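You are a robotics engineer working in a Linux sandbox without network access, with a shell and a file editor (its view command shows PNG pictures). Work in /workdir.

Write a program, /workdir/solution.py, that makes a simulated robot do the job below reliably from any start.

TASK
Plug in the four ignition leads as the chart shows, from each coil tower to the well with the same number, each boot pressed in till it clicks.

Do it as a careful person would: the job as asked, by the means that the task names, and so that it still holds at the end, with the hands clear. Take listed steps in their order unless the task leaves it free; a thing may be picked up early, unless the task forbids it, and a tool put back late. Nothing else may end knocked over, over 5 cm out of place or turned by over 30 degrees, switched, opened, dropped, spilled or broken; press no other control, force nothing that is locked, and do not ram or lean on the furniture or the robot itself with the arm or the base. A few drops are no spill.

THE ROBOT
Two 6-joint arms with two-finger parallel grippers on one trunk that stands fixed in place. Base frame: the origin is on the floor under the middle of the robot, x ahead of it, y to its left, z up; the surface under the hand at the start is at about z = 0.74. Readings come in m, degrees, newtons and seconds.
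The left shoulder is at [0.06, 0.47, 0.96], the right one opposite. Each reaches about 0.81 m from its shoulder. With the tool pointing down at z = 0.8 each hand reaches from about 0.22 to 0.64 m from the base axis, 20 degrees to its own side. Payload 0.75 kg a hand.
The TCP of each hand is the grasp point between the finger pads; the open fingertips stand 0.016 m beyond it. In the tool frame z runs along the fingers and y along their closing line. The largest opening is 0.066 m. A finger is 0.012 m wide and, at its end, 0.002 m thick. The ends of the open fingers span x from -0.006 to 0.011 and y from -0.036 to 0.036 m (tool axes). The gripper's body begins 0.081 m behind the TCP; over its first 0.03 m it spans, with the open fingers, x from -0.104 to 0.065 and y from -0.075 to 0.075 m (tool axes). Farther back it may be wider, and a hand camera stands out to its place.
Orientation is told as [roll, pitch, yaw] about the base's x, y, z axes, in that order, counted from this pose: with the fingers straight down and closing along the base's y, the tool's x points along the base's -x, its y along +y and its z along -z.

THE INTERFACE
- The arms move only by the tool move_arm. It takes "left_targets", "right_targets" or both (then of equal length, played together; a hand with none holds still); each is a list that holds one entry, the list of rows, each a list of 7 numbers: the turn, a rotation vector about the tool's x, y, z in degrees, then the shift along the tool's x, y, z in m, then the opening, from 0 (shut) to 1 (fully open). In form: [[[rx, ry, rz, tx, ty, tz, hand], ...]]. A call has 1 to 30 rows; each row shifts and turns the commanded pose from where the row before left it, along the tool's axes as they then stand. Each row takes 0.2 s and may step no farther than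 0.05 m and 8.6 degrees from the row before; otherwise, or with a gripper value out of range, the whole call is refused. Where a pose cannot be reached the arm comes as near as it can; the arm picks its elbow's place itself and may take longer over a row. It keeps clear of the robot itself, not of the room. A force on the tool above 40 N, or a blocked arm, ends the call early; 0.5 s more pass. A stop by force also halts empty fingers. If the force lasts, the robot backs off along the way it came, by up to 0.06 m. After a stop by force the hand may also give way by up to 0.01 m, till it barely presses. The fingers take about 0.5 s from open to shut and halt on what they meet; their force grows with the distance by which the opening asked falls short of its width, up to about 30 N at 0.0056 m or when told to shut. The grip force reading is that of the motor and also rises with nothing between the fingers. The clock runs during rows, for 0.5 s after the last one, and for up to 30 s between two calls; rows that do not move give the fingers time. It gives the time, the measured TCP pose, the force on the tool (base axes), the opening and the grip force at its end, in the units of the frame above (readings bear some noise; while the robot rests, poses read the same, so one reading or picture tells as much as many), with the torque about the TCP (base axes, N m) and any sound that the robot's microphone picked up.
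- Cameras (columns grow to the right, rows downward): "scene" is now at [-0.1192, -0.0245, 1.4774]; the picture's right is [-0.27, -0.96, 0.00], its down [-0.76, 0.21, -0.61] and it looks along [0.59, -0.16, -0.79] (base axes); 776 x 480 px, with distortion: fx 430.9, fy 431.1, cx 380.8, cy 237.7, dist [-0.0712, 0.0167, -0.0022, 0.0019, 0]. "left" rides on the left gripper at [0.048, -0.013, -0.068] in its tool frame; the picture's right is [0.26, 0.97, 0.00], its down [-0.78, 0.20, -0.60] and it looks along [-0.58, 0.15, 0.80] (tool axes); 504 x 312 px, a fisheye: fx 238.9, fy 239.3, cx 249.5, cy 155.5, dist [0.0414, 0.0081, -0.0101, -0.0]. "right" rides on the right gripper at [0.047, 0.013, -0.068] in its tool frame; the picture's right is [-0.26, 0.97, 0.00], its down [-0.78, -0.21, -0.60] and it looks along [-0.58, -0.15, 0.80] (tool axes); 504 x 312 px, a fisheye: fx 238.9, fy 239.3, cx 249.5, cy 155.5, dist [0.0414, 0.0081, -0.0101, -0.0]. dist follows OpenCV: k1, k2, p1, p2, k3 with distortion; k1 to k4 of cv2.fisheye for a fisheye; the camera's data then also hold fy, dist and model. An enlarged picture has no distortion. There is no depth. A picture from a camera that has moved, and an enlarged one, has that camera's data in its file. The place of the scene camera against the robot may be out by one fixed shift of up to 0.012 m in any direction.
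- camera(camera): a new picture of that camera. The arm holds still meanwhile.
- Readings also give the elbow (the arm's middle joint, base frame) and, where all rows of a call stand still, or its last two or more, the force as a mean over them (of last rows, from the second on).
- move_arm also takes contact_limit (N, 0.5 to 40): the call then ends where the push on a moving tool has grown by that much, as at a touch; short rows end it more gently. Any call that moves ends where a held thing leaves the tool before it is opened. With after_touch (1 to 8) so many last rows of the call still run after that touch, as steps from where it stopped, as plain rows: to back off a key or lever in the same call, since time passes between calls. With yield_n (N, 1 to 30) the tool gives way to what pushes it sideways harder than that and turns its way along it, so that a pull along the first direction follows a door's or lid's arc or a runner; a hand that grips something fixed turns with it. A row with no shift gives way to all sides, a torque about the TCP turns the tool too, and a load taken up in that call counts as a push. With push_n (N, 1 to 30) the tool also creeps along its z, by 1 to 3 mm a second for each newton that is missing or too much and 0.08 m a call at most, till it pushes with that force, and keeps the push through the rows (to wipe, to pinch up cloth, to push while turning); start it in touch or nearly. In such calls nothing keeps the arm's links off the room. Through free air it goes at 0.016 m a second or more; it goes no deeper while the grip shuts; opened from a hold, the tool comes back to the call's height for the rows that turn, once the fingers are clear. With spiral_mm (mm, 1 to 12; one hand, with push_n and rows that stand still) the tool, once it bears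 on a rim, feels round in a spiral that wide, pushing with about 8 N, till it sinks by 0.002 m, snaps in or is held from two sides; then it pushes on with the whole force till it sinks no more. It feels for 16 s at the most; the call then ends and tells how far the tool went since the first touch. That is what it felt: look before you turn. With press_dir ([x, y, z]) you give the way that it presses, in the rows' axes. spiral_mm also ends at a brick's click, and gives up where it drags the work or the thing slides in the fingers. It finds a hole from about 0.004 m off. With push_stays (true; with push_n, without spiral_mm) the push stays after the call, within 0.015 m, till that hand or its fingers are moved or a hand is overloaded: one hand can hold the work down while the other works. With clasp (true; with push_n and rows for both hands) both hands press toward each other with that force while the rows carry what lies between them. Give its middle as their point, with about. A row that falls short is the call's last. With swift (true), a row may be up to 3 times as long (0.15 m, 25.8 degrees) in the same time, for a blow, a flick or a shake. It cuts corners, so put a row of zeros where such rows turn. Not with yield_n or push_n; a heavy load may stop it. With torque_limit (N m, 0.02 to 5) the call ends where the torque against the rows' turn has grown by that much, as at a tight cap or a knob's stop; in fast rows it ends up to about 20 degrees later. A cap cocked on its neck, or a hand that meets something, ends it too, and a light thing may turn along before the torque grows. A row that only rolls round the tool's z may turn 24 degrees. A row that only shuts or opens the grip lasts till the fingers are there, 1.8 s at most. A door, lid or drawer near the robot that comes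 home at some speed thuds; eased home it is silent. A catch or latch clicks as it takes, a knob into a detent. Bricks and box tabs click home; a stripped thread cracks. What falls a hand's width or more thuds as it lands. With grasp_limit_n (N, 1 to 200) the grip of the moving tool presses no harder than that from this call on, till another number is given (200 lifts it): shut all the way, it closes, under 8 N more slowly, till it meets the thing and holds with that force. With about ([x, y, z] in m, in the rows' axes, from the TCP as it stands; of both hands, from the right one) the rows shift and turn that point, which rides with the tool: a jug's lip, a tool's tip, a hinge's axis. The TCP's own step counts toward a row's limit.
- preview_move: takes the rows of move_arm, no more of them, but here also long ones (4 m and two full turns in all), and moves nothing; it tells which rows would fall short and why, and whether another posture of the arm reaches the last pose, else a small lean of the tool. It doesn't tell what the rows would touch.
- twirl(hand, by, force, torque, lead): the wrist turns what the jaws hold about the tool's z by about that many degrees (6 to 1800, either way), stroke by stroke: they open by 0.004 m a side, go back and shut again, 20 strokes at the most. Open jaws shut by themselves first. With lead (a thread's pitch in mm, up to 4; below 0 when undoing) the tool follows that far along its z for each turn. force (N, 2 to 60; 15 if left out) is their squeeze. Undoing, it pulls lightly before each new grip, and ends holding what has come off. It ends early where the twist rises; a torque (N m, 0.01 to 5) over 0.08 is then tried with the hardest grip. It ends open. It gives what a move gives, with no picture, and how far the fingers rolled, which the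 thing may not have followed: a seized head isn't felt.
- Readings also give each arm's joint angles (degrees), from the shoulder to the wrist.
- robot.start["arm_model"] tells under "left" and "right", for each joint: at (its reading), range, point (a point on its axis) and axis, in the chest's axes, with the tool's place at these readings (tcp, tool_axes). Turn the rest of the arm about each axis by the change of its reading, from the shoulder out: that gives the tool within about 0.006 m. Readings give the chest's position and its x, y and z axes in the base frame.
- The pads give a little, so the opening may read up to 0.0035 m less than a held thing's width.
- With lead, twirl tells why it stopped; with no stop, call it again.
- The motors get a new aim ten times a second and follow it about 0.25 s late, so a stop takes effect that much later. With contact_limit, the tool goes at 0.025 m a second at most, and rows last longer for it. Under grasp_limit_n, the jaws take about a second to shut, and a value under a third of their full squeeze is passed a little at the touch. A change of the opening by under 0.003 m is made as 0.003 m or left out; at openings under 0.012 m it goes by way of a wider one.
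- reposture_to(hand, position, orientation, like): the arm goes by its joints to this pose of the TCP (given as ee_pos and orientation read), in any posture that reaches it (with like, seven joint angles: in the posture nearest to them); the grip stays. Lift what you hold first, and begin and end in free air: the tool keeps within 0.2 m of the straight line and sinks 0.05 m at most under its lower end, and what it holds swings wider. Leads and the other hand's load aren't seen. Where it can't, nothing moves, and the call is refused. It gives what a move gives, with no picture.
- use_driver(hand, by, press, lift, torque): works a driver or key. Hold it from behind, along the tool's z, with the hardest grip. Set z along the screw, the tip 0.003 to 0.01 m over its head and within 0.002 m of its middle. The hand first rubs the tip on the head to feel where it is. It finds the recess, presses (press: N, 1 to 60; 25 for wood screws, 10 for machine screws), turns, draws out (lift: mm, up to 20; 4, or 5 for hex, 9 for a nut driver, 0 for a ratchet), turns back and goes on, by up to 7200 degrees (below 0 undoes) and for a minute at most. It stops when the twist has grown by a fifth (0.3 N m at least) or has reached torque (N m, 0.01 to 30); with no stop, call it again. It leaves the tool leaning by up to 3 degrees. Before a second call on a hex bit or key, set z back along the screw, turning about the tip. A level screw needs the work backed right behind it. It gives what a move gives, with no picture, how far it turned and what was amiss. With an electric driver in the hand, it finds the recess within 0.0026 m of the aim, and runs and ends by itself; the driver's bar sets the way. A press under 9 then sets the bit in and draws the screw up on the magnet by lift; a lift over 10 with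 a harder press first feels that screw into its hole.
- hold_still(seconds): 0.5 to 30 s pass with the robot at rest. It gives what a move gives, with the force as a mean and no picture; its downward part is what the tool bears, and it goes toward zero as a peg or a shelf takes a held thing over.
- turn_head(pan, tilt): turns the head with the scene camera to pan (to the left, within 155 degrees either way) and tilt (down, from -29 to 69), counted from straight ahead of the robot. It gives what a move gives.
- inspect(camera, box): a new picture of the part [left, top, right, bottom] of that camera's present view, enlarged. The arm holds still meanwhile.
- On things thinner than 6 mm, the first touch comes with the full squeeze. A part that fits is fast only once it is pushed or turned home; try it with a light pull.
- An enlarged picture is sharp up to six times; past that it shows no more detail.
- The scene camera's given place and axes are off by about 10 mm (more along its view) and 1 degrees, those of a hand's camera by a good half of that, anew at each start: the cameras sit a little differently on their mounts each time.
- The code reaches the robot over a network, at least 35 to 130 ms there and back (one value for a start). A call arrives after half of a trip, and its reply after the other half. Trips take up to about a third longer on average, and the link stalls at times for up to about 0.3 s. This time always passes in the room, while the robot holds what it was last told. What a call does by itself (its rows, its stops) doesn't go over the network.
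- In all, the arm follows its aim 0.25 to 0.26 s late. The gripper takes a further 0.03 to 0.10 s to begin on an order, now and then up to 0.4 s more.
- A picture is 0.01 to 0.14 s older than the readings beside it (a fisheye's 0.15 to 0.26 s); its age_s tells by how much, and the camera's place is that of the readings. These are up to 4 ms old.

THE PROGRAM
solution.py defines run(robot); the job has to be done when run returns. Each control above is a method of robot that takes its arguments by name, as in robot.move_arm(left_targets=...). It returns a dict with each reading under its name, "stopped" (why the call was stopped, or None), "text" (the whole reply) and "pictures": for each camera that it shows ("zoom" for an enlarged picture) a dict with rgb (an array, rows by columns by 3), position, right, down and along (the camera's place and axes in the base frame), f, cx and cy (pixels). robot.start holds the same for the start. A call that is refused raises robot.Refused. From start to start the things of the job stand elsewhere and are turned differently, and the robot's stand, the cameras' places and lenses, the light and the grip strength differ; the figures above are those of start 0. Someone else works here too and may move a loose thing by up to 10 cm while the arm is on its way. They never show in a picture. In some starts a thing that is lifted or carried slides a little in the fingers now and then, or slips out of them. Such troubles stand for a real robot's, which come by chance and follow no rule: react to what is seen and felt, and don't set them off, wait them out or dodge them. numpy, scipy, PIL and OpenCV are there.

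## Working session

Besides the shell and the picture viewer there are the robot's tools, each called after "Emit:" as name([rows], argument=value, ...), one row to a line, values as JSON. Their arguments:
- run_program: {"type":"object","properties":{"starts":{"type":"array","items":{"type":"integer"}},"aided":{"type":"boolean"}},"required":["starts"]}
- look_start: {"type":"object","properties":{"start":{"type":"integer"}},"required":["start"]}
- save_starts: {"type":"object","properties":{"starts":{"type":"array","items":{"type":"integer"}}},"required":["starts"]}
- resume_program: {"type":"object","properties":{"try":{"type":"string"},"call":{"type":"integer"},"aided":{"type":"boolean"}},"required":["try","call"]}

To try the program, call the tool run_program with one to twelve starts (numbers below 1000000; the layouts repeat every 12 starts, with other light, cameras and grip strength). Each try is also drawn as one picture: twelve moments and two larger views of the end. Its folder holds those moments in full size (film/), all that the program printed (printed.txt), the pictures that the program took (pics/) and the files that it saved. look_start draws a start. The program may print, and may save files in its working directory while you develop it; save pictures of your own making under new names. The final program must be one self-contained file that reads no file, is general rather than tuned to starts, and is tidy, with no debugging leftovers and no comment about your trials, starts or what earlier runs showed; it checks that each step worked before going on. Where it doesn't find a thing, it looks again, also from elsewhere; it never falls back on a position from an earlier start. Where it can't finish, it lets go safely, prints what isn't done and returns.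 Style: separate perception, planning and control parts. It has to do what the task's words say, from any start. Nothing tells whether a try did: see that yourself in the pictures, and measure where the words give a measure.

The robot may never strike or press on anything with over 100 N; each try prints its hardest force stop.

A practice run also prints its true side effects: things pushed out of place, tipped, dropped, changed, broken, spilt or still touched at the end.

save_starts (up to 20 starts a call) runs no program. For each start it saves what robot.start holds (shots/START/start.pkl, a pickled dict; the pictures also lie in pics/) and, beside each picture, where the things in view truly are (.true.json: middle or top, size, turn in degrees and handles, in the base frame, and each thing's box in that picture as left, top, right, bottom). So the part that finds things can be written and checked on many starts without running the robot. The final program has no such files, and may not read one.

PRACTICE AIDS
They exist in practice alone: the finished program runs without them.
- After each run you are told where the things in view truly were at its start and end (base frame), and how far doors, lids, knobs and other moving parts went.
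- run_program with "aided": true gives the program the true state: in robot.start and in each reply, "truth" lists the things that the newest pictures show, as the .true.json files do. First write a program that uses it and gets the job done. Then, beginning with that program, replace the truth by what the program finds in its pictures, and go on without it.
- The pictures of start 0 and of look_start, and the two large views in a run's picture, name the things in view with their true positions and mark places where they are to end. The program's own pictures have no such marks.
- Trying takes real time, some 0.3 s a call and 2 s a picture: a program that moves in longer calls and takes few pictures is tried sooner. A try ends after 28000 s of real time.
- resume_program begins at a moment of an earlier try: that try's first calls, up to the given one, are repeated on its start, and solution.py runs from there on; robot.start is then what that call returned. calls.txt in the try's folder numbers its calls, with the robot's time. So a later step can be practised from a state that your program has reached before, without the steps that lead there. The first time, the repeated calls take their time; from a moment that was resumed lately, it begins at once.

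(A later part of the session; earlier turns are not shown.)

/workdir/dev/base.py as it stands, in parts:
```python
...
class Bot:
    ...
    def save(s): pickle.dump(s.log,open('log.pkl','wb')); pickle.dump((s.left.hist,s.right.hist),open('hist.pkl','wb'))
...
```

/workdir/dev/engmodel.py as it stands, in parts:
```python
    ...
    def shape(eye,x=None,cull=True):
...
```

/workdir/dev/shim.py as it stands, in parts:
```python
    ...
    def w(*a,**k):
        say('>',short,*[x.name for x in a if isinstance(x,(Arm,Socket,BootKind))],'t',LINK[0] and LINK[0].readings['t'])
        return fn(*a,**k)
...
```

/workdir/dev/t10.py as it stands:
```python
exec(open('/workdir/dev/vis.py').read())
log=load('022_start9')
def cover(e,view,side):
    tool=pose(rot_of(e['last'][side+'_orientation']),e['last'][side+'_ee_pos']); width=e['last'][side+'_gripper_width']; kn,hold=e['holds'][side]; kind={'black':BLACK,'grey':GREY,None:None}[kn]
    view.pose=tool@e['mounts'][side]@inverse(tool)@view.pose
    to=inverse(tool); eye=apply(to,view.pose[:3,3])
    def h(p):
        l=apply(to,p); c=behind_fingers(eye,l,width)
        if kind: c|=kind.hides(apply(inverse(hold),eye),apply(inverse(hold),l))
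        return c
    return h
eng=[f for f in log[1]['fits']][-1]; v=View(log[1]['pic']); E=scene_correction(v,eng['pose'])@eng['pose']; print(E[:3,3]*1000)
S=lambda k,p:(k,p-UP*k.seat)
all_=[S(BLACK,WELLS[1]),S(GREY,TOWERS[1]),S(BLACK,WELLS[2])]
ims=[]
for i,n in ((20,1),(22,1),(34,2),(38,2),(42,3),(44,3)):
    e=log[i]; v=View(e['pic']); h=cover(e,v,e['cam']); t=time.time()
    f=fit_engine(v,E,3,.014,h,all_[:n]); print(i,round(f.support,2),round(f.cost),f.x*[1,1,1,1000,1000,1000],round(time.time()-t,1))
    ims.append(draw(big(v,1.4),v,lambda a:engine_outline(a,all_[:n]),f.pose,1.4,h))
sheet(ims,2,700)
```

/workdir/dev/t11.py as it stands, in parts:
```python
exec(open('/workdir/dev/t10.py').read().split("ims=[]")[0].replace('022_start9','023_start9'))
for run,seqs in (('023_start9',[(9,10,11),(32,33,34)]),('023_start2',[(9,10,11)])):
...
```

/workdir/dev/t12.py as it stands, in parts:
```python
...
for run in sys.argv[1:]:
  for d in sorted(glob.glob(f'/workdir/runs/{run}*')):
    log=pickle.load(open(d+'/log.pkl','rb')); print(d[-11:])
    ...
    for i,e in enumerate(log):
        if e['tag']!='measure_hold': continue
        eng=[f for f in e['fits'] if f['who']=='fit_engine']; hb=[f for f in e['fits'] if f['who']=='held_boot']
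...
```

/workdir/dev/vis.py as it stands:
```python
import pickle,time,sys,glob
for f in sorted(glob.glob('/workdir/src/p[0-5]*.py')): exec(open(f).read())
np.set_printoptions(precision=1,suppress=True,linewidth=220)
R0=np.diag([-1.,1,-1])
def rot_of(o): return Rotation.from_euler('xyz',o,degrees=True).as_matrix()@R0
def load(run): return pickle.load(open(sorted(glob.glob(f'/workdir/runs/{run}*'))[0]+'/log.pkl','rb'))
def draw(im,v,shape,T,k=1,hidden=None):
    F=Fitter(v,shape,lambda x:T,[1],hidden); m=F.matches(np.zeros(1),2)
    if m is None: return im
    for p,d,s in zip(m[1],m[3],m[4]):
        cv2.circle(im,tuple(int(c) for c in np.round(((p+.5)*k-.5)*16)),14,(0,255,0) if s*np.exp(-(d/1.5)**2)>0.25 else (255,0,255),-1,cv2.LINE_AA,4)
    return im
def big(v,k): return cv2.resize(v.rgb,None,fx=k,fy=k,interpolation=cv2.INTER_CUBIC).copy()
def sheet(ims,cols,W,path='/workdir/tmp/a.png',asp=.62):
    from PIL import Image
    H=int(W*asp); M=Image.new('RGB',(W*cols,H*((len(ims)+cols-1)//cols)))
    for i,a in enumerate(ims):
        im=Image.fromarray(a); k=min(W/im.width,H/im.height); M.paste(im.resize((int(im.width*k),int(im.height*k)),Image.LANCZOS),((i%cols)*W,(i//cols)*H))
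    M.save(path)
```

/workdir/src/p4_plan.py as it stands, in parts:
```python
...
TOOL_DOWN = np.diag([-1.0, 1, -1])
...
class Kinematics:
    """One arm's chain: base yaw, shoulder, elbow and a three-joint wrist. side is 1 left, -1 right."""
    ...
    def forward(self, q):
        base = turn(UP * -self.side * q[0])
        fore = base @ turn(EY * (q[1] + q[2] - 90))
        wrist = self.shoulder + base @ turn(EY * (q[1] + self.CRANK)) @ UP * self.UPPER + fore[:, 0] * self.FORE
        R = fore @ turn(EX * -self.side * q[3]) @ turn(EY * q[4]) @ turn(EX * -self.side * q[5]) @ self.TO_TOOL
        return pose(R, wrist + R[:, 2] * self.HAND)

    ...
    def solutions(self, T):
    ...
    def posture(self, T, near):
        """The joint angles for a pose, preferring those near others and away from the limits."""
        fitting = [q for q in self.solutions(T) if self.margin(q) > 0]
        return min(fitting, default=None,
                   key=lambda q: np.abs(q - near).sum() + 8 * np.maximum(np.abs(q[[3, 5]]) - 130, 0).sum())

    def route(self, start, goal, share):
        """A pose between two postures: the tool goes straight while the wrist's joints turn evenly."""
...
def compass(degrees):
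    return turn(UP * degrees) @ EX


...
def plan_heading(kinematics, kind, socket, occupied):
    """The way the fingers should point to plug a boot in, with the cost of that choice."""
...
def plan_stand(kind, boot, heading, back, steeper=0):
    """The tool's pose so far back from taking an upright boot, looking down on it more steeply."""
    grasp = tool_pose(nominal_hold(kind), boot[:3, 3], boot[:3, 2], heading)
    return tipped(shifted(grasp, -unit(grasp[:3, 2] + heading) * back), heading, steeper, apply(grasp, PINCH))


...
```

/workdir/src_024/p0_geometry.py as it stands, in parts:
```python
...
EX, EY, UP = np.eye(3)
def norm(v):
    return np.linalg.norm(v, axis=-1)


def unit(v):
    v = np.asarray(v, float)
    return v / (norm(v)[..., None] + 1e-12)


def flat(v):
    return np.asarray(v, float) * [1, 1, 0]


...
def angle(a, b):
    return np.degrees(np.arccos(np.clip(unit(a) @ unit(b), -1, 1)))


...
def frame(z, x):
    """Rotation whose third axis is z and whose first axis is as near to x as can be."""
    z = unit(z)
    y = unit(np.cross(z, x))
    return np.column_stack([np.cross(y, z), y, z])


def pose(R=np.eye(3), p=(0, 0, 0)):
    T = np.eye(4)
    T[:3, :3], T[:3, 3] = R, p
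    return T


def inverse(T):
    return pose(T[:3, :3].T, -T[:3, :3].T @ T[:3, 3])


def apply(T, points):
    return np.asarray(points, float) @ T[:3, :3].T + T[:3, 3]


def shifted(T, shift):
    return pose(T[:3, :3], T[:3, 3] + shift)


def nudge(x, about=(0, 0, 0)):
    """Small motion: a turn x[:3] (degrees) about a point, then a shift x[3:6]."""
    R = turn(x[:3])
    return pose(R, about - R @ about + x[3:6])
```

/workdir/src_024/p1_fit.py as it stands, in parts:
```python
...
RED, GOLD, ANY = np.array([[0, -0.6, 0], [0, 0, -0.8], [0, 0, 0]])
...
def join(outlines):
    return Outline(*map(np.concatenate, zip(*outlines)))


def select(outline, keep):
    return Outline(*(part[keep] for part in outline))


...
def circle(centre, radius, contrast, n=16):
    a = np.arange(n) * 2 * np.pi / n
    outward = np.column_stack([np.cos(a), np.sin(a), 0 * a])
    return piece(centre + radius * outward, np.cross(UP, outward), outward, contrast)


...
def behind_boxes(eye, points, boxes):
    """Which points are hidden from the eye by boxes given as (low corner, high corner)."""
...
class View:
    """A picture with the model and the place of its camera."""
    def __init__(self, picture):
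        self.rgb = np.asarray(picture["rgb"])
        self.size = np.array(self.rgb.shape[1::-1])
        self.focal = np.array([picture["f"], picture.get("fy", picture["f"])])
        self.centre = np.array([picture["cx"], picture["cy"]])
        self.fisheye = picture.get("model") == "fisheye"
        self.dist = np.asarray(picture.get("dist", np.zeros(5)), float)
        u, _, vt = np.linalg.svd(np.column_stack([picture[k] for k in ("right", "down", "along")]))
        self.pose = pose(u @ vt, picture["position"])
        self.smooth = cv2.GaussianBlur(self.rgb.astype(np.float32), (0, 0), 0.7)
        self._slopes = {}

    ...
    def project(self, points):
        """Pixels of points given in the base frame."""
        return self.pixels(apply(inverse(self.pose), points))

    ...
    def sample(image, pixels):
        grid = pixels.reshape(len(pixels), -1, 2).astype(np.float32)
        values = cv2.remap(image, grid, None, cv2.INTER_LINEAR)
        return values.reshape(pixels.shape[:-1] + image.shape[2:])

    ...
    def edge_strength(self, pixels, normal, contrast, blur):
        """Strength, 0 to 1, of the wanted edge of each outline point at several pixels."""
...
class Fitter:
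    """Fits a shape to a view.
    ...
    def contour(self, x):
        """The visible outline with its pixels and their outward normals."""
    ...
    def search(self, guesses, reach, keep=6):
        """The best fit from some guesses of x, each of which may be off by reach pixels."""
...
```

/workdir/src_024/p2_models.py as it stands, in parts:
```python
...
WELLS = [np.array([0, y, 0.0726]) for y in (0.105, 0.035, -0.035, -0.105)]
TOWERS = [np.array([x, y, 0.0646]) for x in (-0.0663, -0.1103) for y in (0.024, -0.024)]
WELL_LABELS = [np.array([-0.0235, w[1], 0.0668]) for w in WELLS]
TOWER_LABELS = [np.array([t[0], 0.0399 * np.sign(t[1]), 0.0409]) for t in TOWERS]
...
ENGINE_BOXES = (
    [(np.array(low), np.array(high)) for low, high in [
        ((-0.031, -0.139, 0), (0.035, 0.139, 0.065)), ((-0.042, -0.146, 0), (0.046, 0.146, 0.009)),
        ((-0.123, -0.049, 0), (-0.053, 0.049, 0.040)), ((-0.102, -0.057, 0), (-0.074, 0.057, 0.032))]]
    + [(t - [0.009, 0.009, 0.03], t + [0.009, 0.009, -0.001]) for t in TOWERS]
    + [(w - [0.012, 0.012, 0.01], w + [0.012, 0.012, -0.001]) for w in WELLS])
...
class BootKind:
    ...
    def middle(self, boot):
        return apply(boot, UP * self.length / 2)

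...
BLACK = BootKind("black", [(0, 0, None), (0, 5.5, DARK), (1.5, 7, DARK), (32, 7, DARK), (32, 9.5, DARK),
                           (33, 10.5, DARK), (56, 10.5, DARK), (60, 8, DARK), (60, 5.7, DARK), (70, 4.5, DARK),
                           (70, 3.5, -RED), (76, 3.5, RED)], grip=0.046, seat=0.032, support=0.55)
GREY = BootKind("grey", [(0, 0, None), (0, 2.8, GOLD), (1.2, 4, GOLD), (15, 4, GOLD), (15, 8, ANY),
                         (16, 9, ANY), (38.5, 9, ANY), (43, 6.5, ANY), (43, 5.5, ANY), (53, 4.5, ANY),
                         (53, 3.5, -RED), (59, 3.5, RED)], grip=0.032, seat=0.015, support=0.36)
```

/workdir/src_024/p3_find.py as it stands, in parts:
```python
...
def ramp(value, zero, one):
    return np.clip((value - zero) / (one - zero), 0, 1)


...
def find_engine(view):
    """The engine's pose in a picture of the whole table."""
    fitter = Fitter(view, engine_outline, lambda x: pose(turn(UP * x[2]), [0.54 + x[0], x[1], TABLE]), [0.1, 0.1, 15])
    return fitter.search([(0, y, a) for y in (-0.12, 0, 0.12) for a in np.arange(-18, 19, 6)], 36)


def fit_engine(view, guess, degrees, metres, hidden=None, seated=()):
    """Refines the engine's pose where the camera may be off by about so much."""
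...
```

```bash
cd /workdir; sed -i 's/^    for f in e\[.fits.\]:$/    for f in [max([g for g in e["fits"] if g["who"]==w],key=lambda g:g["support"]) for w in {g["who"] for g in e["fits"]}-{"fit_boot"}]+[g for g in e["fits"] if g["who"]=="fit_boot"]:/' dev/show.py; grep "fit_engine\|hold \[" runs/024_start9/trace.txt | sed -n 4,22p | cut -c1-110; grep "fit_engine\|hold \[" runs/024_start0/trace.txt | sed -n 10,27p | cut -c1-110; grep "#3[456] held" runs/024_start1/trace.txt; python3 dev/show.py 024_start9 2 640 26 28 29; cp tmp/a.png tmp/b.png;  python3 dev/show.py 024_start0 2 640 22 24;  cp tmp/a.png tmp/c.png; python3 dev/show.py 024_start1 2 640 35; python3 -c "
from PIL import Image
b,c,a=[Image.open(f'/workdir/tmp/{n}.png') for n in 'bca']; M=Image.new('RGB',(1280,1188)); M.paste(b,(0,0)); M.paste(c,(0,792)); M.paste(a.crop((0,0,640,396)),(640,396)); M.save('/workdir/tmp/a.png')"
```

```text
[87]    hold [-4.7 -0.6 -2.7] w 0.0133 
[91]    hold [-2.6 -3.2  3. ] w 0.0112 
[93]    hold [-5.1 -0.6 -2.7] w 0.0133 
[93] #26 fit_engine sup 0.19 cost -39 [ -6.5  -2.    1.8   9.7 -15.4   4.6]
[96]    hold [-5.2 -1.5 -2.3] w 0.0133 
[96] #27 fit_engine sup 0.75 cost -54 [  1.6   4.3   0.8 -29.9  11.2   1.1]
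[100]    hold [-5.7 -0.9 -2.5] w 0.0133 
[100] #28 fit_engine sup 0.29 cost -17 [-2.5  0.3 -1.1 -6.   2.6  1.6]
[100] #28 fit_engine sup 0.36 cost -25 [-3.   0.8 -2.6 -5.7  6.4  2.9]
[109]    hold [-5.6 -1.1 -2.2] w 0.0133 
[109] #29 fit_engine sup 0.26 cost -18 [-0.3 -0.1  0.  -0.3  0.5  0.3]
[109] #29 fit_engine sup 0.66 cost -38 [ -0.4  -1.4  -0.3   9.7 -11.4   1.8]
[117]    hold [-9.2 -0.8 -3.7] w 0.0192 
[117] #30 fit_engine sup 0.69 cost -47 [ 0.1 -0.2 -0.   0.5 -0.8 -0.3]
[126]    hold [-5.1 -1.  -2.6] w 0.0192 
[126] #31 fit_engine sup 0.69 cost -45 [-0.3 -0.2 -0.   0.5  0.1  0.8]
[136]    hold [-5.5 -0.9 -2.7] w 0.0192 
[136] #32 fit_engine sup 0.74 cost -37 [ 0.3  0.1 -0.1 -0.6 -0.2 -1.6]
[225]    hold [-9.4 -3.7  2.6] w 0.0112 
[66] #18 fit_engine sup 0.71 cost -50 [-0.1 -0.1 -0.   0.4 -0.3  1.2]
[119]    hold [-14.8  -2.4  -0. ] w 0.0104 
[119] #22 fit_engine sup 0.68 cost -174 [ 1.3  0.5 -1.5 -0.2 13.   3.3]
[122]    hold [-16.8  -3.5   0.5] w 0.0104 
[122] #23 fit_engine sup 0.40 cost -103 [ 0.2 -0.2 -0.6  3.1  0.5 -0.8]
[122] #23 fit_engine sup 0.39 cost -103 [ 0.3 -0.3 -0.7  3.   0.7 -0.9]
[130]    hold [-16.3  -3.4  -0.1] w 0.0165 
[130] #24 fit_engine sup 0.44 cost -94 [-0.2 -0.1  0.3 -1.2 -0.5 -1. ]
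[130] #24 fit_engine sup 0.42 cost -98 [-1.3  0.6 -0.5  1.2  6.9  1.6]
[139]    hold [-14.9  -3.8   0.9] w 0.0165 
[139] #25 fit_engine sup 0.31 cost -64 [ 1.2  0.3  0.4 -1.4 -1.4 -2.7]
[139] #25 fit_engine sup 0.37 cost -80 [ 1.3  0.5  1.  -3.3 -5.9 -2.4]
[148]    hold [-14.7  -3.7   0.8] w 0.0165 
[148] #26 fit_engine sup 0.34 cost -80 [ 0.  -0.  -0.2  0.4 -0.9 -0.2]
[148] #26 fit_engine sup 0.37 cost -82 [-0.5 -2.2 -0.8 -0.8 -0.1 -1.1]
[221]    hold [ 0.5 -3.9  1.5] w 0.0106 
[241]    hold [-1.3  0.5 -2.3] w 0.0126 
[245]    hold [ 1.2 -2.1  1. ] w 0.0109 
[180] #34 held_boot sup 0.76 cost -82 [ 0.1  0.1 -0.1 -0.1  0.1 -1.2]
[189] #35 held_boot sup 0.58 cost -68 [  1.3   8.1  -2.7   0.3   0.2 -62.3]
[198] #36 held_boot sup 0.72 cost -80 [-1.2 -8.6  2.1 -0.2  0.2  0.9]
```

View /workdir/tmp/a.png

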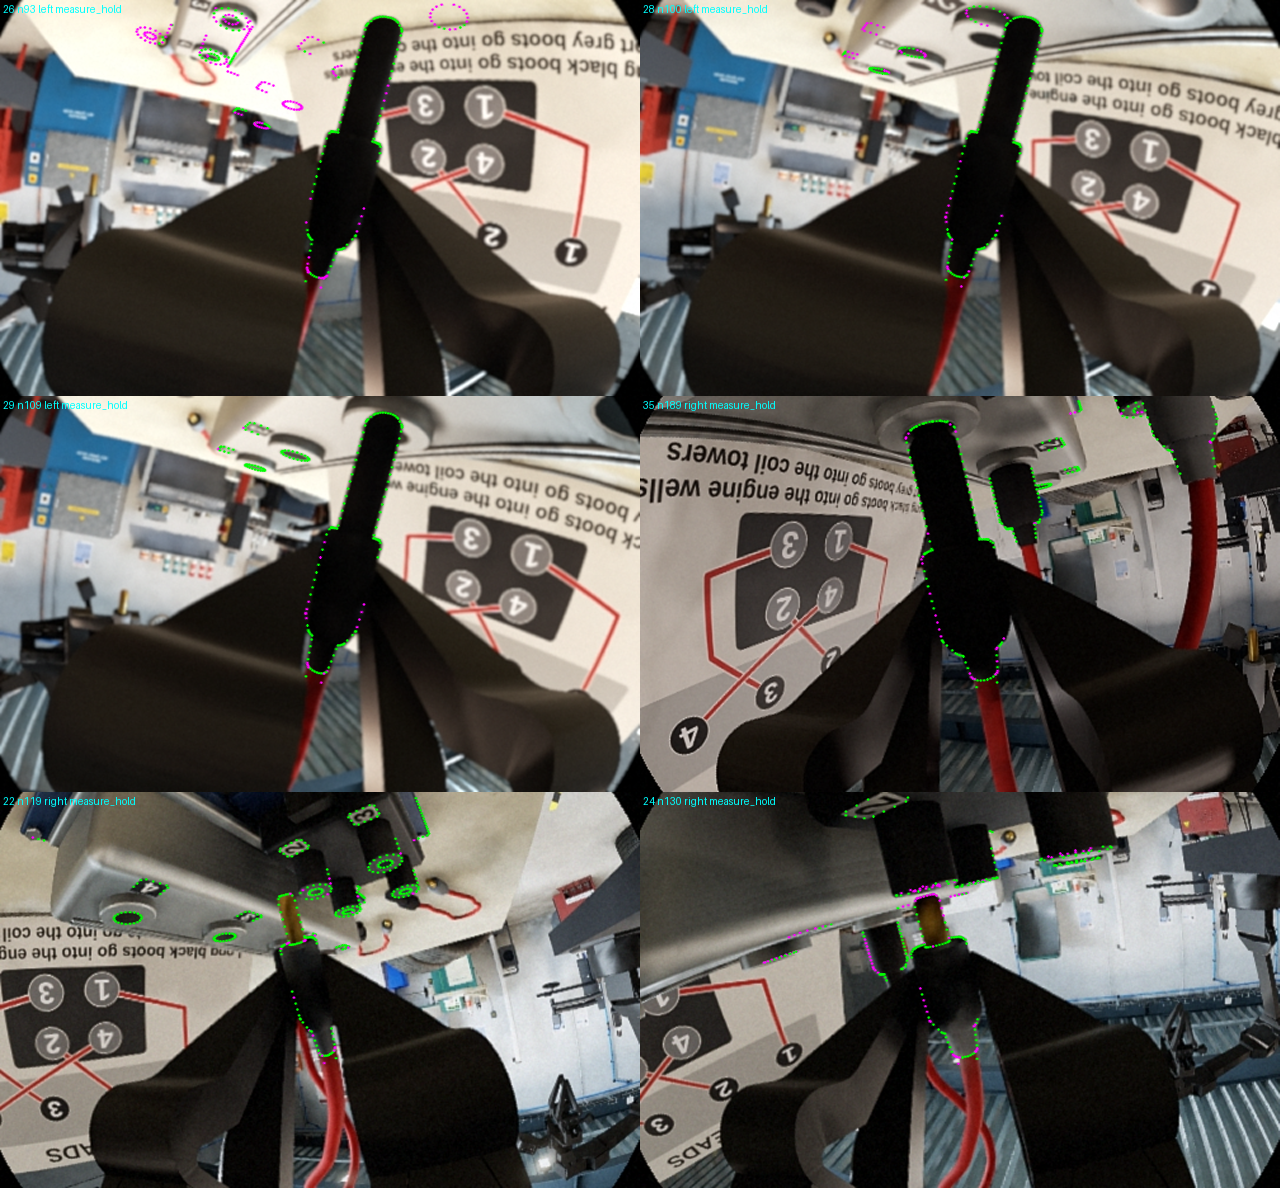

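```bash
cd /workdir; cat > dev/t13.py <<'E'
exec(open('/workdir/dev/t10.py').read().split("eng=[")[0])
V=[]
for run in ('024_start0','024_start1','024_start2','024_start9'):
    for e in load(run):
        f=[f for f in e['fits'] if f['who']=='fit_engine']
        if f and e['cam']!='scene' and max(g['support'] for g in f)>.66:
            f=max(f,key=lambda g:g['support']); v=View(e['pic']); h=cover(e,v,e['cam']); V.append((v,f['pose'],h))
print(len(V))
def score(shape):
    s=[]
    for v,T,h in V:
        def sh(eye):
            o=shape(eye); return select(o,~behind_boxes(eye,o.point,ENGINE_BOXES[2:8]))
        o,px,n=Fitter(v,sh,lambda x:T,[1],h).contour(np.zeros(1))
        if len(px): s+=list(v.edge_strength(px[:,None],n,o.contrast,.7)[:,0])
    return np.mean(s)
def half(c,r,eye,far):
    o=circle(c,r,ANY,24); return select(o,(o.outward@unit(flat(c-eye))>.3) if far else (o.outward@unit(flat(c-eye))<-.3))
for far in (1,0):
    print('far' if far else 'near','rows z, cols r 8..17')
    for z in (.0726,.0712,.0696,.0682,.0668,.0654):
        print(z,np.array([score(lambda eye:join([half(np.r_[w[:2],z],r/1000,eye,far) for w in WELLS])) for r in np.arange(8,17.1,1)])*100)
E
python3 dev/t13.py; for s in 0 1 2 9; do python3 - <<E
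import re
L=open('/workdir/runs/024_start$s/trace.txt').read().split('\n'); o=''
for l in L:
    if '> pick' in l: o+='\n'
    if '> carry' in l: o+=' C'
    if '> plug tower' in l: o+=' T'
    m=re.search(r'hold \[(.*)\] w (\S+)',l)
    if m and (float(m[2])<.0118 or .015<float(m[2])<.0175): o+=' '+'/'.join(f'{float(x):.0f}' for x in m[1].split())
print($s,o)
E
done
```

```text
54
far rows z, cols r 8..17
0.0726 [47.7 41.7 35.2 31.7 32.5 33.2 30.6 27.7 26.9 25.9]
0.0712 [39.7 42.2 40.6 36.5 33.  30.8 31.7 33.3 31.8 30. ]
0.0696 [37.  36.7 36.8 36.  35.2 33.4 31.4 30.8 31.4 33.2]
0.0682 [41.5 39.4 38.5 38.3 37.7 37.  35.9 35.  34.3 33.6]
0.0668 [46.4 43.8 41.8 40.2 39.2 38.5 38.2 38.2 37.7 37.6]
0.0654 [45.8 44.9 43.9 42.4 41.1 39.7 38.3 38.  38.7 39. ]
near rows z, cols r 8..17
0.0726 [64.4 60.6 52.6 44.3 40.1 44.1 50.8 52.5 51.5 48.1]
0.0712 [50.4 48.5 50.3 51.5 52.8 54.3 58.5 58.1 50.3 41.4]
0.0696 [55.1 55.2 55.4 56.7 58.1 56.4 48.1 32.7 25.7 26.7]
0.0682 [52.2 51.  49.3 44.9 37.  28.  27.4 36.2 41.6 46.8]
0.0668 [40.4 38.6 36.4 35.1 36.3 41.1 49.6 55.7 53.4 49.7]
0.0654 [40.7 40.8 43.  47.1 52.  55.7 56.3 51.3 42.7 34.8]
0 
 -1/-3/2 C -3/-2/2 T -15/-2/-0 -17/-4/0 -16/-3/-0 -15/-4/1 -15/-4/1
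 0/-4/2 C 1/-2/1 T -0/-2/1 -0/-2/1 -1/-2/1
 1/3/2 C -1/3/1 T -9/4/2 -6/3/2 -5/3/2
 0/-4/1 C -0/-4/2 T -5/-4/1 -2/-4/2 -2/-4/2
1 
 -0/0/3 C -1/-0/2 T -3/-0/1 -2/-0/2 -3/-0/1
 -1/-2/2 C -3/-2/1 T -5/-2/2 -5/-2/1 -5/-2/2
 -0/-2/2 C -8/-2/1 T -13/-2/1 -12/-2/2 -12/-2/1
 -0/2/3 C -3/2/2 T -3/2/2 -2/2/2 -3/2/2
2 
 0/-2/1 C -1/-2/3 T -4/-2/2 -3/-2/3 -3/-2/2
 -0/-2/2 C -2/-2/3 T -4/-2/3 -3/-2/3 -5/-3/3
 -0/1/3 C -4/1/3 T -9/0/3 -5/1/3 -5/1/3
 -1/-2/1 C -4/-3/2 T -6/-3/3 -5/-3/3 -6/-3/2
9 
 1/-2/2 -3/-3/2 C -3/-3/3 T -9/-4/3 -4/-4/4 -4/-4/3
 1/-1/2 C 2/-1/2 T 0/-2/3 0/-1/3 -1/-1/3
 -0/1/2 C -1/0/2 T -11/-0/2 -7/-0/2 -9/-1/2 -8/-0/2
 1/-2/1 C -10/-3/1 T -12/-3/1 -10/-3/2 -10/-3/1
```

```bash
cd /workdir; python3 - <<'E'
exec(open('/workdir/dev/vis.py').read())
np.set_printoptions(precision=0)
for run in ('024_start0','024_start1'):
  log=load(run)
  for e in [e for e in log if e['tag']=='press' and e['cam']!='scene']:
    if run=='024_start0' and e['n'] not in range(100,112) or run=='024_start1' and e['n'] not in range(240,258) and e['n']<540: continue
    s=1 if e['cam']=='left' else -1; K=Kinematics(s); q=np.delete(e['last'][e['cam']+'_joint angles'],2); T=K.forward(q); h=unit(flat(T[:3,2]))
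    print(run,e['n'],e['cam'],q)
    for k in np.linspace(0,1,11):
        q=min(K.solutions(shifted(T,(-h*.1+UP*.08)*k)),key=lambda a:np.abs(a-q).sum())
    g=K.posture(pose(TOOL_DOWN,[.28,.38*s,1.1]),q); print(' retreat',q,'goal',g); q0=q
    for k in np.linspace(0,1,7)[1:]:
        q=min(K.solutions(K.route(q0,g,k)),key=lambda a:np.abs(a-q).sum()); print('    ',q)
E
grep -B1 -A3 "^\[11[3-6]\]" runs/024_start0/trace.txt | cut -c1-150 | head; python3 - <<'E'
import pickle
d=pickle.load(open('/workdir/shots/0/start.pkl','rb')) if __import__('os').path.exists('/workdir/shots/0/start.pkl') else None
print(d and [(j['range']) for j in d['arm_model']['left']['joints']])
E
```

```text
024_start0 110 left [  42.   63.   47. -132.  -24.  121.]
 retreat [  38.   35.   84. -111.  -23.   95.] goal [ 22. -23. 105.   0.  98.  22.]
     [ 39.  20. 105. -92. -10.  83.]
     [ 42.   5. 119. -74.   4.  71.]
     [ 46.  -8. 126. -55.  22.  59.]
     [ 48. -19. 125. -37.  44.  47.]
     [ 41. -24. 116. -18.  70.  34.]
     [ 22. -23. 105.   0.  98.  22.]
024_start1 255 right [ 31.  39.  94. -92. -30.  67.]
 retreat [  22.   18.  111. -101.  -37.   70.] goal [ 22. -23. 105.   0.  98.  22.]
     [ 26.   3. 127. -84. -19.  62.]
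     [ 33. -10. 135. -67.   1.  54.]
     [ 40. -21. 137. -51.  22.  46.]
     [ 43. -28. 131. -34.  46.  38.]
     [ 37. -28. 119. -17.  71.  30.]
     [ 22. -23. 105.   0.  98.  22.]
024_start1 554 right [ 68.  40.  95. -81.  45. 119.]
 retreat [ 80.  24. 105. -71.  55. 115.] goal [ 22. -23. 105.   0.  98.  22.]
     [ 77.  12. 112. -59.  55. 100.]
     [ 72.  -0. 117. -47.  57.  84.]
     [ 66. -11. 119. -35.  62.  69.]
     [ 57. -19. 118. -24.  71.  53.]
     [ 42. -23. 112. -12.  84.  38.]
     [ 22. -23. 105.   0.  98.  22.]
[109]    press well 2 28:0 28:6/1 28:8/2 28:13/1 28:16/7 28:18/5 30:22/6 32:23/10* 34:14/6* 34:6/3* 34:3/3* drift [0.3 0.1]
[114] move_arm ["left hand out of reach, approached as far as the arm can: row 10 (row 10: the arm can't take that pose from this posture; short by 0.
[115] move_arm ["left hand out of reach, approached as far as the arm can: row 1 (row 1: the arm can't take that pose from this posture; short by 0.00
[116] > plug tower 2 t 181.0
[119] #22 held_boot sup 0.51 cost -47 [  0.7  11.7  -1.2   0.3   0.1 -19.1]
[119]    hold [-14.8  -2.4  -0. ] w 0.0104 
[119] #22 fit_engine sup 0.68 cost -174 [ 1.3  0.5 -1.5 -0.2 13.   3.3]Traceback (most recent call last):
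  File "<stdin>", line 3, in <module>
KeyError: 'joints'
```

```bash
cd /workdir; python3 - <<'E'
exec(open('/workdir/dev/vis.py').read())
np.set_printoptions(precision=0)
for run in ('024_start0','024_start9'):
  print(run); last=None
  for i,e in enumerate(load(run)):
    if e['cam']=='scene' or e['tag'] not in('follow_hanging','locate_hanging','press'): continue
    if (e['tag'],e['cam'])==last: continue
    last=(e['tag'],e['cam']); q=np.delete(e['last'][e['cam']+'_joint angles'],2); print(' ',e['cam'][0],e['tag'][:3],q[3:],end='' if e['tag']!='press' else '\n')
K=Kinematics(1)
print('positive branch at grasp / lifted; rows x, y, z, lean, heading')
for x in (.30,.36,.44):
  for y in (-.06,0):
    for z in (.87,.92):
      o=[]
      for hd in (72,60):
        h=compass(-hd); b=pose(frame(UP-.27*compass(-72),EX),[x,y,z-.035])
        for T in (plan_stand(BLACK,b,h,0,-7),plan_stand(BLACK,b,h,.07),shifted(plan_stand(BLACK,b,h,0,-2),UP*(1.04-z))):
            s=K.solutions(T); o.append(s[0][3:] if s else None)
      print(x,y,z,*o)
E
```

```text
024_start0
  l loc [ 57.  35. -73.]  l fol [-46. -39.  33.]  l pre [-104.  -20.   93.]
  r pre [ 116.   53. -147.]
  r loc [ 58.  35. -73.]  r fol [ 128.   36. -140.]  r pre [  86.   44. -114.]
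  l pre [ 53.  23. -65.]
  r loc [ 57.  35. -72.]  r fol [ 130.   37. -143.]  r pre [  86.   49. -121.]
  l pre [ 78.  28. -94.]
  l loc [ 58.  35. -73.]  l fol [-47. -39.  33.]  l pre [-106.  -31.   86.]
  r pre [-92.  36. 126.]
024_start9
  l loc [ 58.  31. -71.]  l fol [-39. -36.  28.]  l loc [ 59.  31. -71.]  l fol [-40. -36.  28.]  l pre [-67. -33.  51.]
  r pre [ 110.   28. -128.]
  r loc [ 59.  30. -72.]  r fol [-38. -36.  29.]  r pre [-84. -32.  68.]
  l pre [  88.   26. -109.]
  r loc [ 59.  30. -71.]  r fol [-34. -39.  25.]  r pre [-72. -44.  49.]
  l pre [ 110.   33. -132.]
  l loc [ 58.  30. -71.]  l fol [-37. -36.  26.]  l pre [-74. -36.  52.]
  r pre [-88.  52. 128.]
positive branch at grasp / lifted; rows x, y, z, lean, heading
0.3 -0.06 0.87 [ 167.   53. -174.] [ 164.   49. -173.] [ 148.   19. -152.] [-171.   52.  179.] [-169.   49.  178.] [-156.   17.  162.]
0.3 -0.06 0.92 [ 166.   46. -172.] [ 162.   40. -169.] [ 148.   19. -152.] [-170.   45.  177.] [-167.   39.  175.] [-156.   17.  162.]
0.3 0 0.87 [ 163.   61. -173.] [ 158.   56. -172.] [ 141.   24. -147.] [-176.   60. -178.] [-175.   55. -178.] [-171.   19.  175.]
0.3 0 0.92 [ 161.   53. -170.] [ 154.   46. -166.] [ 141.   24. -147.] [-176.   51. -179.] [-174.   43. -180.] [-171.   19.  175.]
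0.36 -0.06 0.87 [ 157.   50. -167.] [ 152.   47. -165.] [ 127.   22. -133.] [ 179.   48. -176.] [ 179.   45. -176.] [ 176.   14. -173.]
0.36 -0.06 0.92 [ 154.   44. -163.] [ 147.   40. -159.] [ 127.   22. -133.] [ 179.   42. -176.] [ 178.   36. -176.] [ 176.   14. -173.]
0.36 0 0.87 [ 152.   57. -167.] [ 145.   53. -165.] [ 124.   28. -133.] [ 173.   56. -174.] [ 171.   51. -173.] [ 161.   18. -160.]
0.36 0 0.92 [ 149.   51. -163.] [ 140.   46. -157.] [ 124.   28. -133.] [ 172.   48. -172.] [ 169.   41. -170.] [ 161.   18. -160.]
0.44 -0.06 0.87 [ 143.   46. -156.] [ 136.   44. -154.] [ 106.   26. -113.] [ 165.   43. -167.] [ 162.   40. -166.] [ 134.   13. -134.]
0.44 -0.06 0.92 [ 139.   41. -150.] [ 130.   39. -146.] [ 106.   26. -113.] [ 163.   37. -165.] [ 159.   33. -162.] [ 134.   13. -134.]
0.44 0 0.87 [ 139.   53. -157.] [ 131.   51. -155.] [ 108.   32. -118.] [ 160.   50. -166.] [ 155.   47. -164.] [ 131.   20. -133.]
0.44 0 0.92 [ 135.   48. -152.] [ 125.   46. -146.] [ 108.   32. -118.] [ 157.   43. -162.] [ 151.   39. -158.] [ 131.   20. -133.]
```

```bash
cd /workdir; cat > dev/t14.py <<'E'
exec(open('/workdir/dev/vis.py').read())
def digit_shape(ink):
    """A digit's ink, centred and scaled by its moments, as a unit vector."""
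    m = cv2.moments(ink)
    centre, spread = np.array([m["m10"], m["m01"]]) / m["m00"], np.sqrt(m["mu02"] / m["m00"])
    grid = np.stack(np.meshgrid(np.linspace(-1.6, 1.6, 16), np.linspace(-2, 2, 20)), -1)
    shape = cv2.GaussianBlur(View.sample(ink, centre + spread * grid), (0, 0), 1)
    return unit((shape - shape.mean()).ravel())
def printed(n):
    return digit_shape(cv2.putText(np.zeros((80, 80), np.uint8), str(n), (18, 62), cv2.FONT_HERSHEY_SIMPLEX, 2, 255, 7).astype(np.float32))
ims=[]
def read(view,engine,labels,half,sign):
    grid=np.stack(np.meshgrid(np.linspace(half[0],-half[0],32),np.linspace(half[1],-half[1],32),[0],indexing='ij'),-1)[:,:,0]
    S=[]
    for l in labels:
        patch=sign*view.sample(view.smooth,view.project(apply(engine,l+grid))).mean(-1)
        paper,ink=np.percentile(patch,(30,98)); ink=ramp(patch,.65*paper+.35*ink,ink).astype(np.float32); ims.append(ink)
        S.append([digit_shape(ink)@printed(n) for n in range(1,5)])
    S=np.array(S); r=sorted(((S[range(4),p].sum(),p) for p in itertools.permutations(range(4))),reverse=True)
    return [n+1 for n in r[0][1]],round(r[0][0]/4,2),round(r[0][0]-r[1][0],2)
for d in sorted(glob.glob('/workdir/runs/014_*'))+sorted(glob.glob('/workdir/runs/024_*')):
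    log=pickle.load(open(d+'/log.pkl','rb')); v0=View(log[0]['pic']); v=View(log[1]['pic'])
    E=fit_engine(v,find_engine(v0).pose,1,.01).pose
    print(d[-7:],read(v,E,WELL_LABELS,(.0044,.005),1),read(v,E,TOWER_LABELS,(.0062,.0048),-1))
cv2.imwrite('/workdir/tmp/a.png',np.vstack([np.hstack(ims[i*16:i*16+16]) for i in range(len(ims)//16)])*255)
pairs={2:(1,1),3:(2,3),4:(3,0),1:(0,2)}
for x,y in ((.513,0),(.563,-.1),(.513,.05),(.563,.05),(.513,-.1)):
    E=pose(p=[x,y,.74]); r=[]
    for order in itertools.permutations((1,2,3,4)):
        occ=[];c=0;H=[]
        for n in order:
            w,t=pairs[n]; side=1 if WELLS[w][1]>0 else -1
            for pl,k,s in ((WELLS[w],BLACK,side),(TOWERS[t],GREY,-side)):
                h,cc=plan_heading(Kinematics(s),k,apply(E,pl),occ); occ.append(apply(E,pl)); c+=cc; H.append(round(angle(h,EX)))
        r.append((round(c,2),order,H))
    print(x,y,sorted(r)[:3],[a for a in r if a[1]==(2,3,4,1)][0][0])
E
time python3 dev/t14.py 2>&1 | sed 's/np.float64//g;s/np.float32//g'
```

```text
[ WARN:0@54.565] global loadsave.cpp:1063 imwrite_ Unsupported depth image for selected encoder is fallbacked to CV_8U.
start12 ([1, 2, 3, 4], (0.85), (0.36)) ([4, 2, 1, 3], (0.78), (0.36))
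start13 ([1, 2, 3, 4], (0.8), (0.4)) ([4, 2, 1, 3], (0.77), (0.39))
start14 ([1, 2, 3, 4], (0.85), (0.33)) ([4, 2, 1, 3], (0.77), (0.41))
start15 ([1, 2, 3, 4], (0.82), (0.4)) ([4, 2, 1, 3], (0.78), (0.43))
start16 ([1, 2, 3, 4], (0.8), (0.34)) ([4, 2, 1, 3], (0.8), (0.45))
start17 ([1, 2, 3, 4], (0.81), (0.34)) ([4, 2, 1, 3], (0.8), (0.44))
start18 ([1, 2, 3, 4], (0.81), (0.42)) ([4, 2, 1, 3], (0.78), (0.47))
start19 ([1, 2, 3, 4], (0.82), (0.42)) ([4, 2, 1, 3], (0.75), (0.45))
start20 ([1, 2, 3, 4], (0.81), (0.29)) ([4, 2, 1, 3], (0.77), (0.35))
start21 ([1, 2, 3, 4], (0.83), (0.41)) ([4, 2, 1, 3], (0.76), (0.47))
start22 ([1, 2, 3, 4], (0.82), (0.36)) ([4, 2, 1, 3], (0.76), (0.38))
start23 ([1, 2, 3, 4], (0.85), (0.39)) ([4, 2, 1, 3], (0.79), (0.46))
_start0 ([1, 2, 3, 4], (0.81), (0.42)) ([4, 2, 1, 3], (0.8), (0.38))
_start1 ([1, 2, 3, 4], (0.83), (0.43)) ([4, 2, 1, 3], (0.79), (0.43))
_start2 ([1, 2, 3, 4], (0.82), (0.4)) ([4, 2, 1, 3], (0.8), (0.4))
_start9 ([1, 2, 3, 4], (0.82), (0.42)) ([4, 2, 1, 3], (0.8), (0.43))
0.513 0 [((2.66), (2, 3, 4, 1), [70, 75, 70, 80, 70, 75, 70, 10]), ((3.08), (3, 2, 4, 1), [70, 80, 70, 90, 70, 75, 70, 10]), ((5.94), (2, 3, 1, 4), [70, 75, 70, 80, 70, 10, 70, 70])] 2.66
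0.563 -0.1 [((3.11), (2, 3, 4, 1), [65, 70, 70, 80, 70, 75, 70, 10]), ((3.66), (3, 2, 4, 1), [70, 80, 65, 90, 70, 75, 70, 10]), ((6.3), (3, 4, 2, 1), [70, 80, 70, 75, 65, 70, 70, 10])] 3.11
0.513 0.05 [((2.56), (2, 3, 4, 1), [70, 80, 70, 75, 70, 70, 70, 10]), ((2.86), (3, 2, 4, 1), [70, 75, 70, 90, 70, 70, 70, 10]), ((5.75), (2, 3, 1, 4), [70, 80, 70, 75, 70, 10, 70, 70])] 2.56
0.563 0.05 [((2.4), (2, 3, 4, 1), [70, 75, 70, 75, 70, 70, 70, 10]), ((2.82), (3, 2, 4, 1), [70, 75, 70, 90, 70, 70, 70, 10]), ((5.59), (2, 3, 1, 4), [70, 75, 70, 75, 70, 10, 70, 70])] 2.4
0.513 -0.1 [((2.9), (2, 3, 4, 1), [75, 70, 70, 85, 70, 80, 70, 10]), ((3.45), (3, 2, 4, 1), [70, 85, 75, 90, 70, 80, 70, 10]), ((6.09), (3, 4, 2, 1), [70, 85, 70, 80, 75, 70, 70, 10])] 2.9
real	1m1.057s
user	0m58.825s
sys	0m5.469s
```

View /workdir/tmp/a.png

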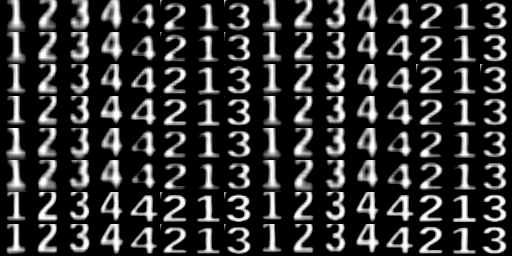

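```bash
cd /workdir; cat > dev/t15.py <<'E'
exec(open('/workdir/dev/t10.py').read().split("eng=[")[0].replace("log=load('022_start9')",""))
S=lambda k,p:(k,p-UP*k.seat)
ORDER=[(BLACK,WELLS[1]),(GREY,TOWERS[1]),(BLACK,WELLS[2]),(GREY,TOWERS[3]),(BLACK,WELLS[3]),(GREY,TOWERS[0]),(BLACK,WELLS[0]),(GREY,TOWERS[2])]
def cases(runs):
  C=[]
  for run in runs:
   for d in sorted(glob.glob(f'/workdir/runs/{run}*')):
    log=pickle.load(open(d+'/log.pkl','rb'))
    bl=np.array([t['centre'] for t in log[-1]['truth'] if t['name'].startswith('long') and t['tilt']<8 and .81<t['centre'][2]<.82])
    if len(bl)<4: continue
    E=pose(p=[bl[:,0].mean(),(bl[:,1].max()+bl[:,1].min())/2,.7412])
    for i,e in enumerate(log):
        eng=[f for f in e['fits'] if f['who']=='fit_engine']; hb=[f for f in e['fits'] if f['who']=='held_boot']
        if e['tag']!='measure_hold' or not eng: continue
        eng=max(eng,key=lambda f:f['support']); hb=max(hb,key=lambda f:f['support']); kind={'black':BLACK,'grey':GREY}[e['holds'][e['cam']][0]]
        B=np.linalg.inv(eng['pose'])@hb['pose']; n=min(range(8),key=lambda k:norm(ORDER[k][1]-B[:3,3]))
        if norm(ORDER[n][1]-B[:3,3])>.012: continue
        t=min([t for t in e['truth'] if t['name'].startswith('long' if kind is BLACK else 'short')],key=lambda t:norm(apply(inverse(E),t['centre'])-kind.middle(B)))
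        v=View(e['pic']); h=cover(e,v,e['cam']); R=rot_of(e['last'][e['cam']+'_orientation']); hd=unit(flat(R[:,2]))
        C.append((n,v,h,eng['pose'],kind.middle(hb['pose']),apply(inverse(E),t['centre']),np.array([hd,np.cross(UP,hd),UP])))
  return C
def test(C,name,jit=1):
    rng=np.random.default_rng(0); r=[]
    for n,v,h,T,mid,tm,F in C:
        G=T@nudge(np.r_[rng.normal(0,.4,3),rng.normal(0,.0015,3)]*jit,ORDER[n][1])
        f=fit_engine(v,G,.5,.002,h,[S(*o) for o in ORDER[:n]]); r.append([n,*(F@(tm-apply(inverse(f.pose),mid))*1000),f.support])
    r=np.array(r); print(name)
    for k,lab in ((1,'h'),(2,'l'),(4,'sup')): print('  ',lab,' '.join(f"{r[r[:,0]==n,k].mean():5.2f}±{r[r[:,0]==n,k].std():.1f}" for n in range(8)),f'| min {r[:,k].min():.2f} max {r[:,k].max():.2f}')
if __name__=='__main__':
    C=cases(['024']); print(len(C)); test(C,'base')
    eo=engine_outline; bare=bare_engine_outline
    _m=Fitter.matches
    for b in (.25,.5):
        def matches(self,x,reach):
            f=_m(self,x,reach)
            return f and (*f[:3],f[3]+b*np.clip(f[0].contrast[:,0],-1,1),f[4])
        Fitter.matches=matches; test(C,f'edge bias {b}')
    Fitter.matches=_m
    def bare_engine_outline(eye):
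        P=[bare(eye)]
        for w in WELLS:
            for c,r in ((w,.0148),(w-UP*.0058,.0153)):
                o=circle(c,r,ANY,28); P.append(select(o,o.outward@unit(flat(eye-w))>0.1))
        return join(P)
    test(C,'boss')
E
time python3 dev/t15.py
```

```text
37
base
   h -0.22±1.1  0.85±0.6  2.29±1.4 -0.16±0.3  1.74±0.4  0.64±0.6  1.02±0.3  1.02±0.4 | min -2.21 max 4.96
   l -0.23±0.4 -0.26±0.3  0.00±0.4  0.91±0.3 -0.32±0.3  0.59±0.4 -0.27±0.4  0.12±0.4 | min -0.81 max 1.37
   sup  0.71±0.0  0.51±0.1  0.70±0.0  0.58±0.0  0.65±0.0  0.57±0.1  0.54±0.0  0.63±0.0 | min 0.36 max 0.78
edge bias 0.25
   h -0.50±1.1  0.82±0.6  2.12±1.5 -0.26±0.3  1.76±0.4  0.60±0.6  1.43±0.4  0.81±0.4 | min -2.32 max 4.92
   l -0.19±0.5 -0.23±0.4 -0.13±0.4  0.84±0.4 -0.38±0.2  0.51±0.4 -0.35±0.4  0.25±0.3 | min -1.02 max 1.36
   sup  0.68±0.0  0.51±0.1  0.70±0.0  0.59±0.0  0.65±0.0  0.58±0.1  0.55±0.0  0.63±0.0 | min 0.38 max 0.74
edge bias 0.5
   h -0.74±1.0  0.87±0.6  1.92±1.5 -0.39±0.3  1.76±0.4  0.56±0.6  1.72±0.4  0.56±0.4 | min -2.47 max 4.79
   l -0.19±0.5 -0.15±0.4 -0.30±0.4  0.74±0.4 -0.54±0.2  0.43±0.4 -0.36±0.4  0.42±0.3 | min -1.03 max 1.36
   sup  0.62±0.0  0.50±0.1  0.68±0.0  0.60±0.0  0.63±0.0  0.58±0.1  0.55±0.0  0.63±0.0 | min 0.40 max 0.69
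boss
   h -0.06±1.1  0.46±0.8  2.20±1.4 -0.13±0.3  1.71±0.4  0.61±0.6  0.88±0.3  1.00±0.4 | min -2.06 max 4.96
   l -0.16±0.4 -0.20±0.4 -0.08±0.4  0.91±0.4 -0.33±0.3  0.59±0.4 -0.19±0.4  0.13±0.4 | min -0.75 max 1.40
   sup  0.65±0.0  0.50±0.1  0.64±0.0  0.56±0.0  0.61±0.0  0.54±0.0  0.54±0.0  0.61±0.0 | min 0.40 max 0.72
real	0m34.036s
user	0m33.614s
sys	0m0.554s
```

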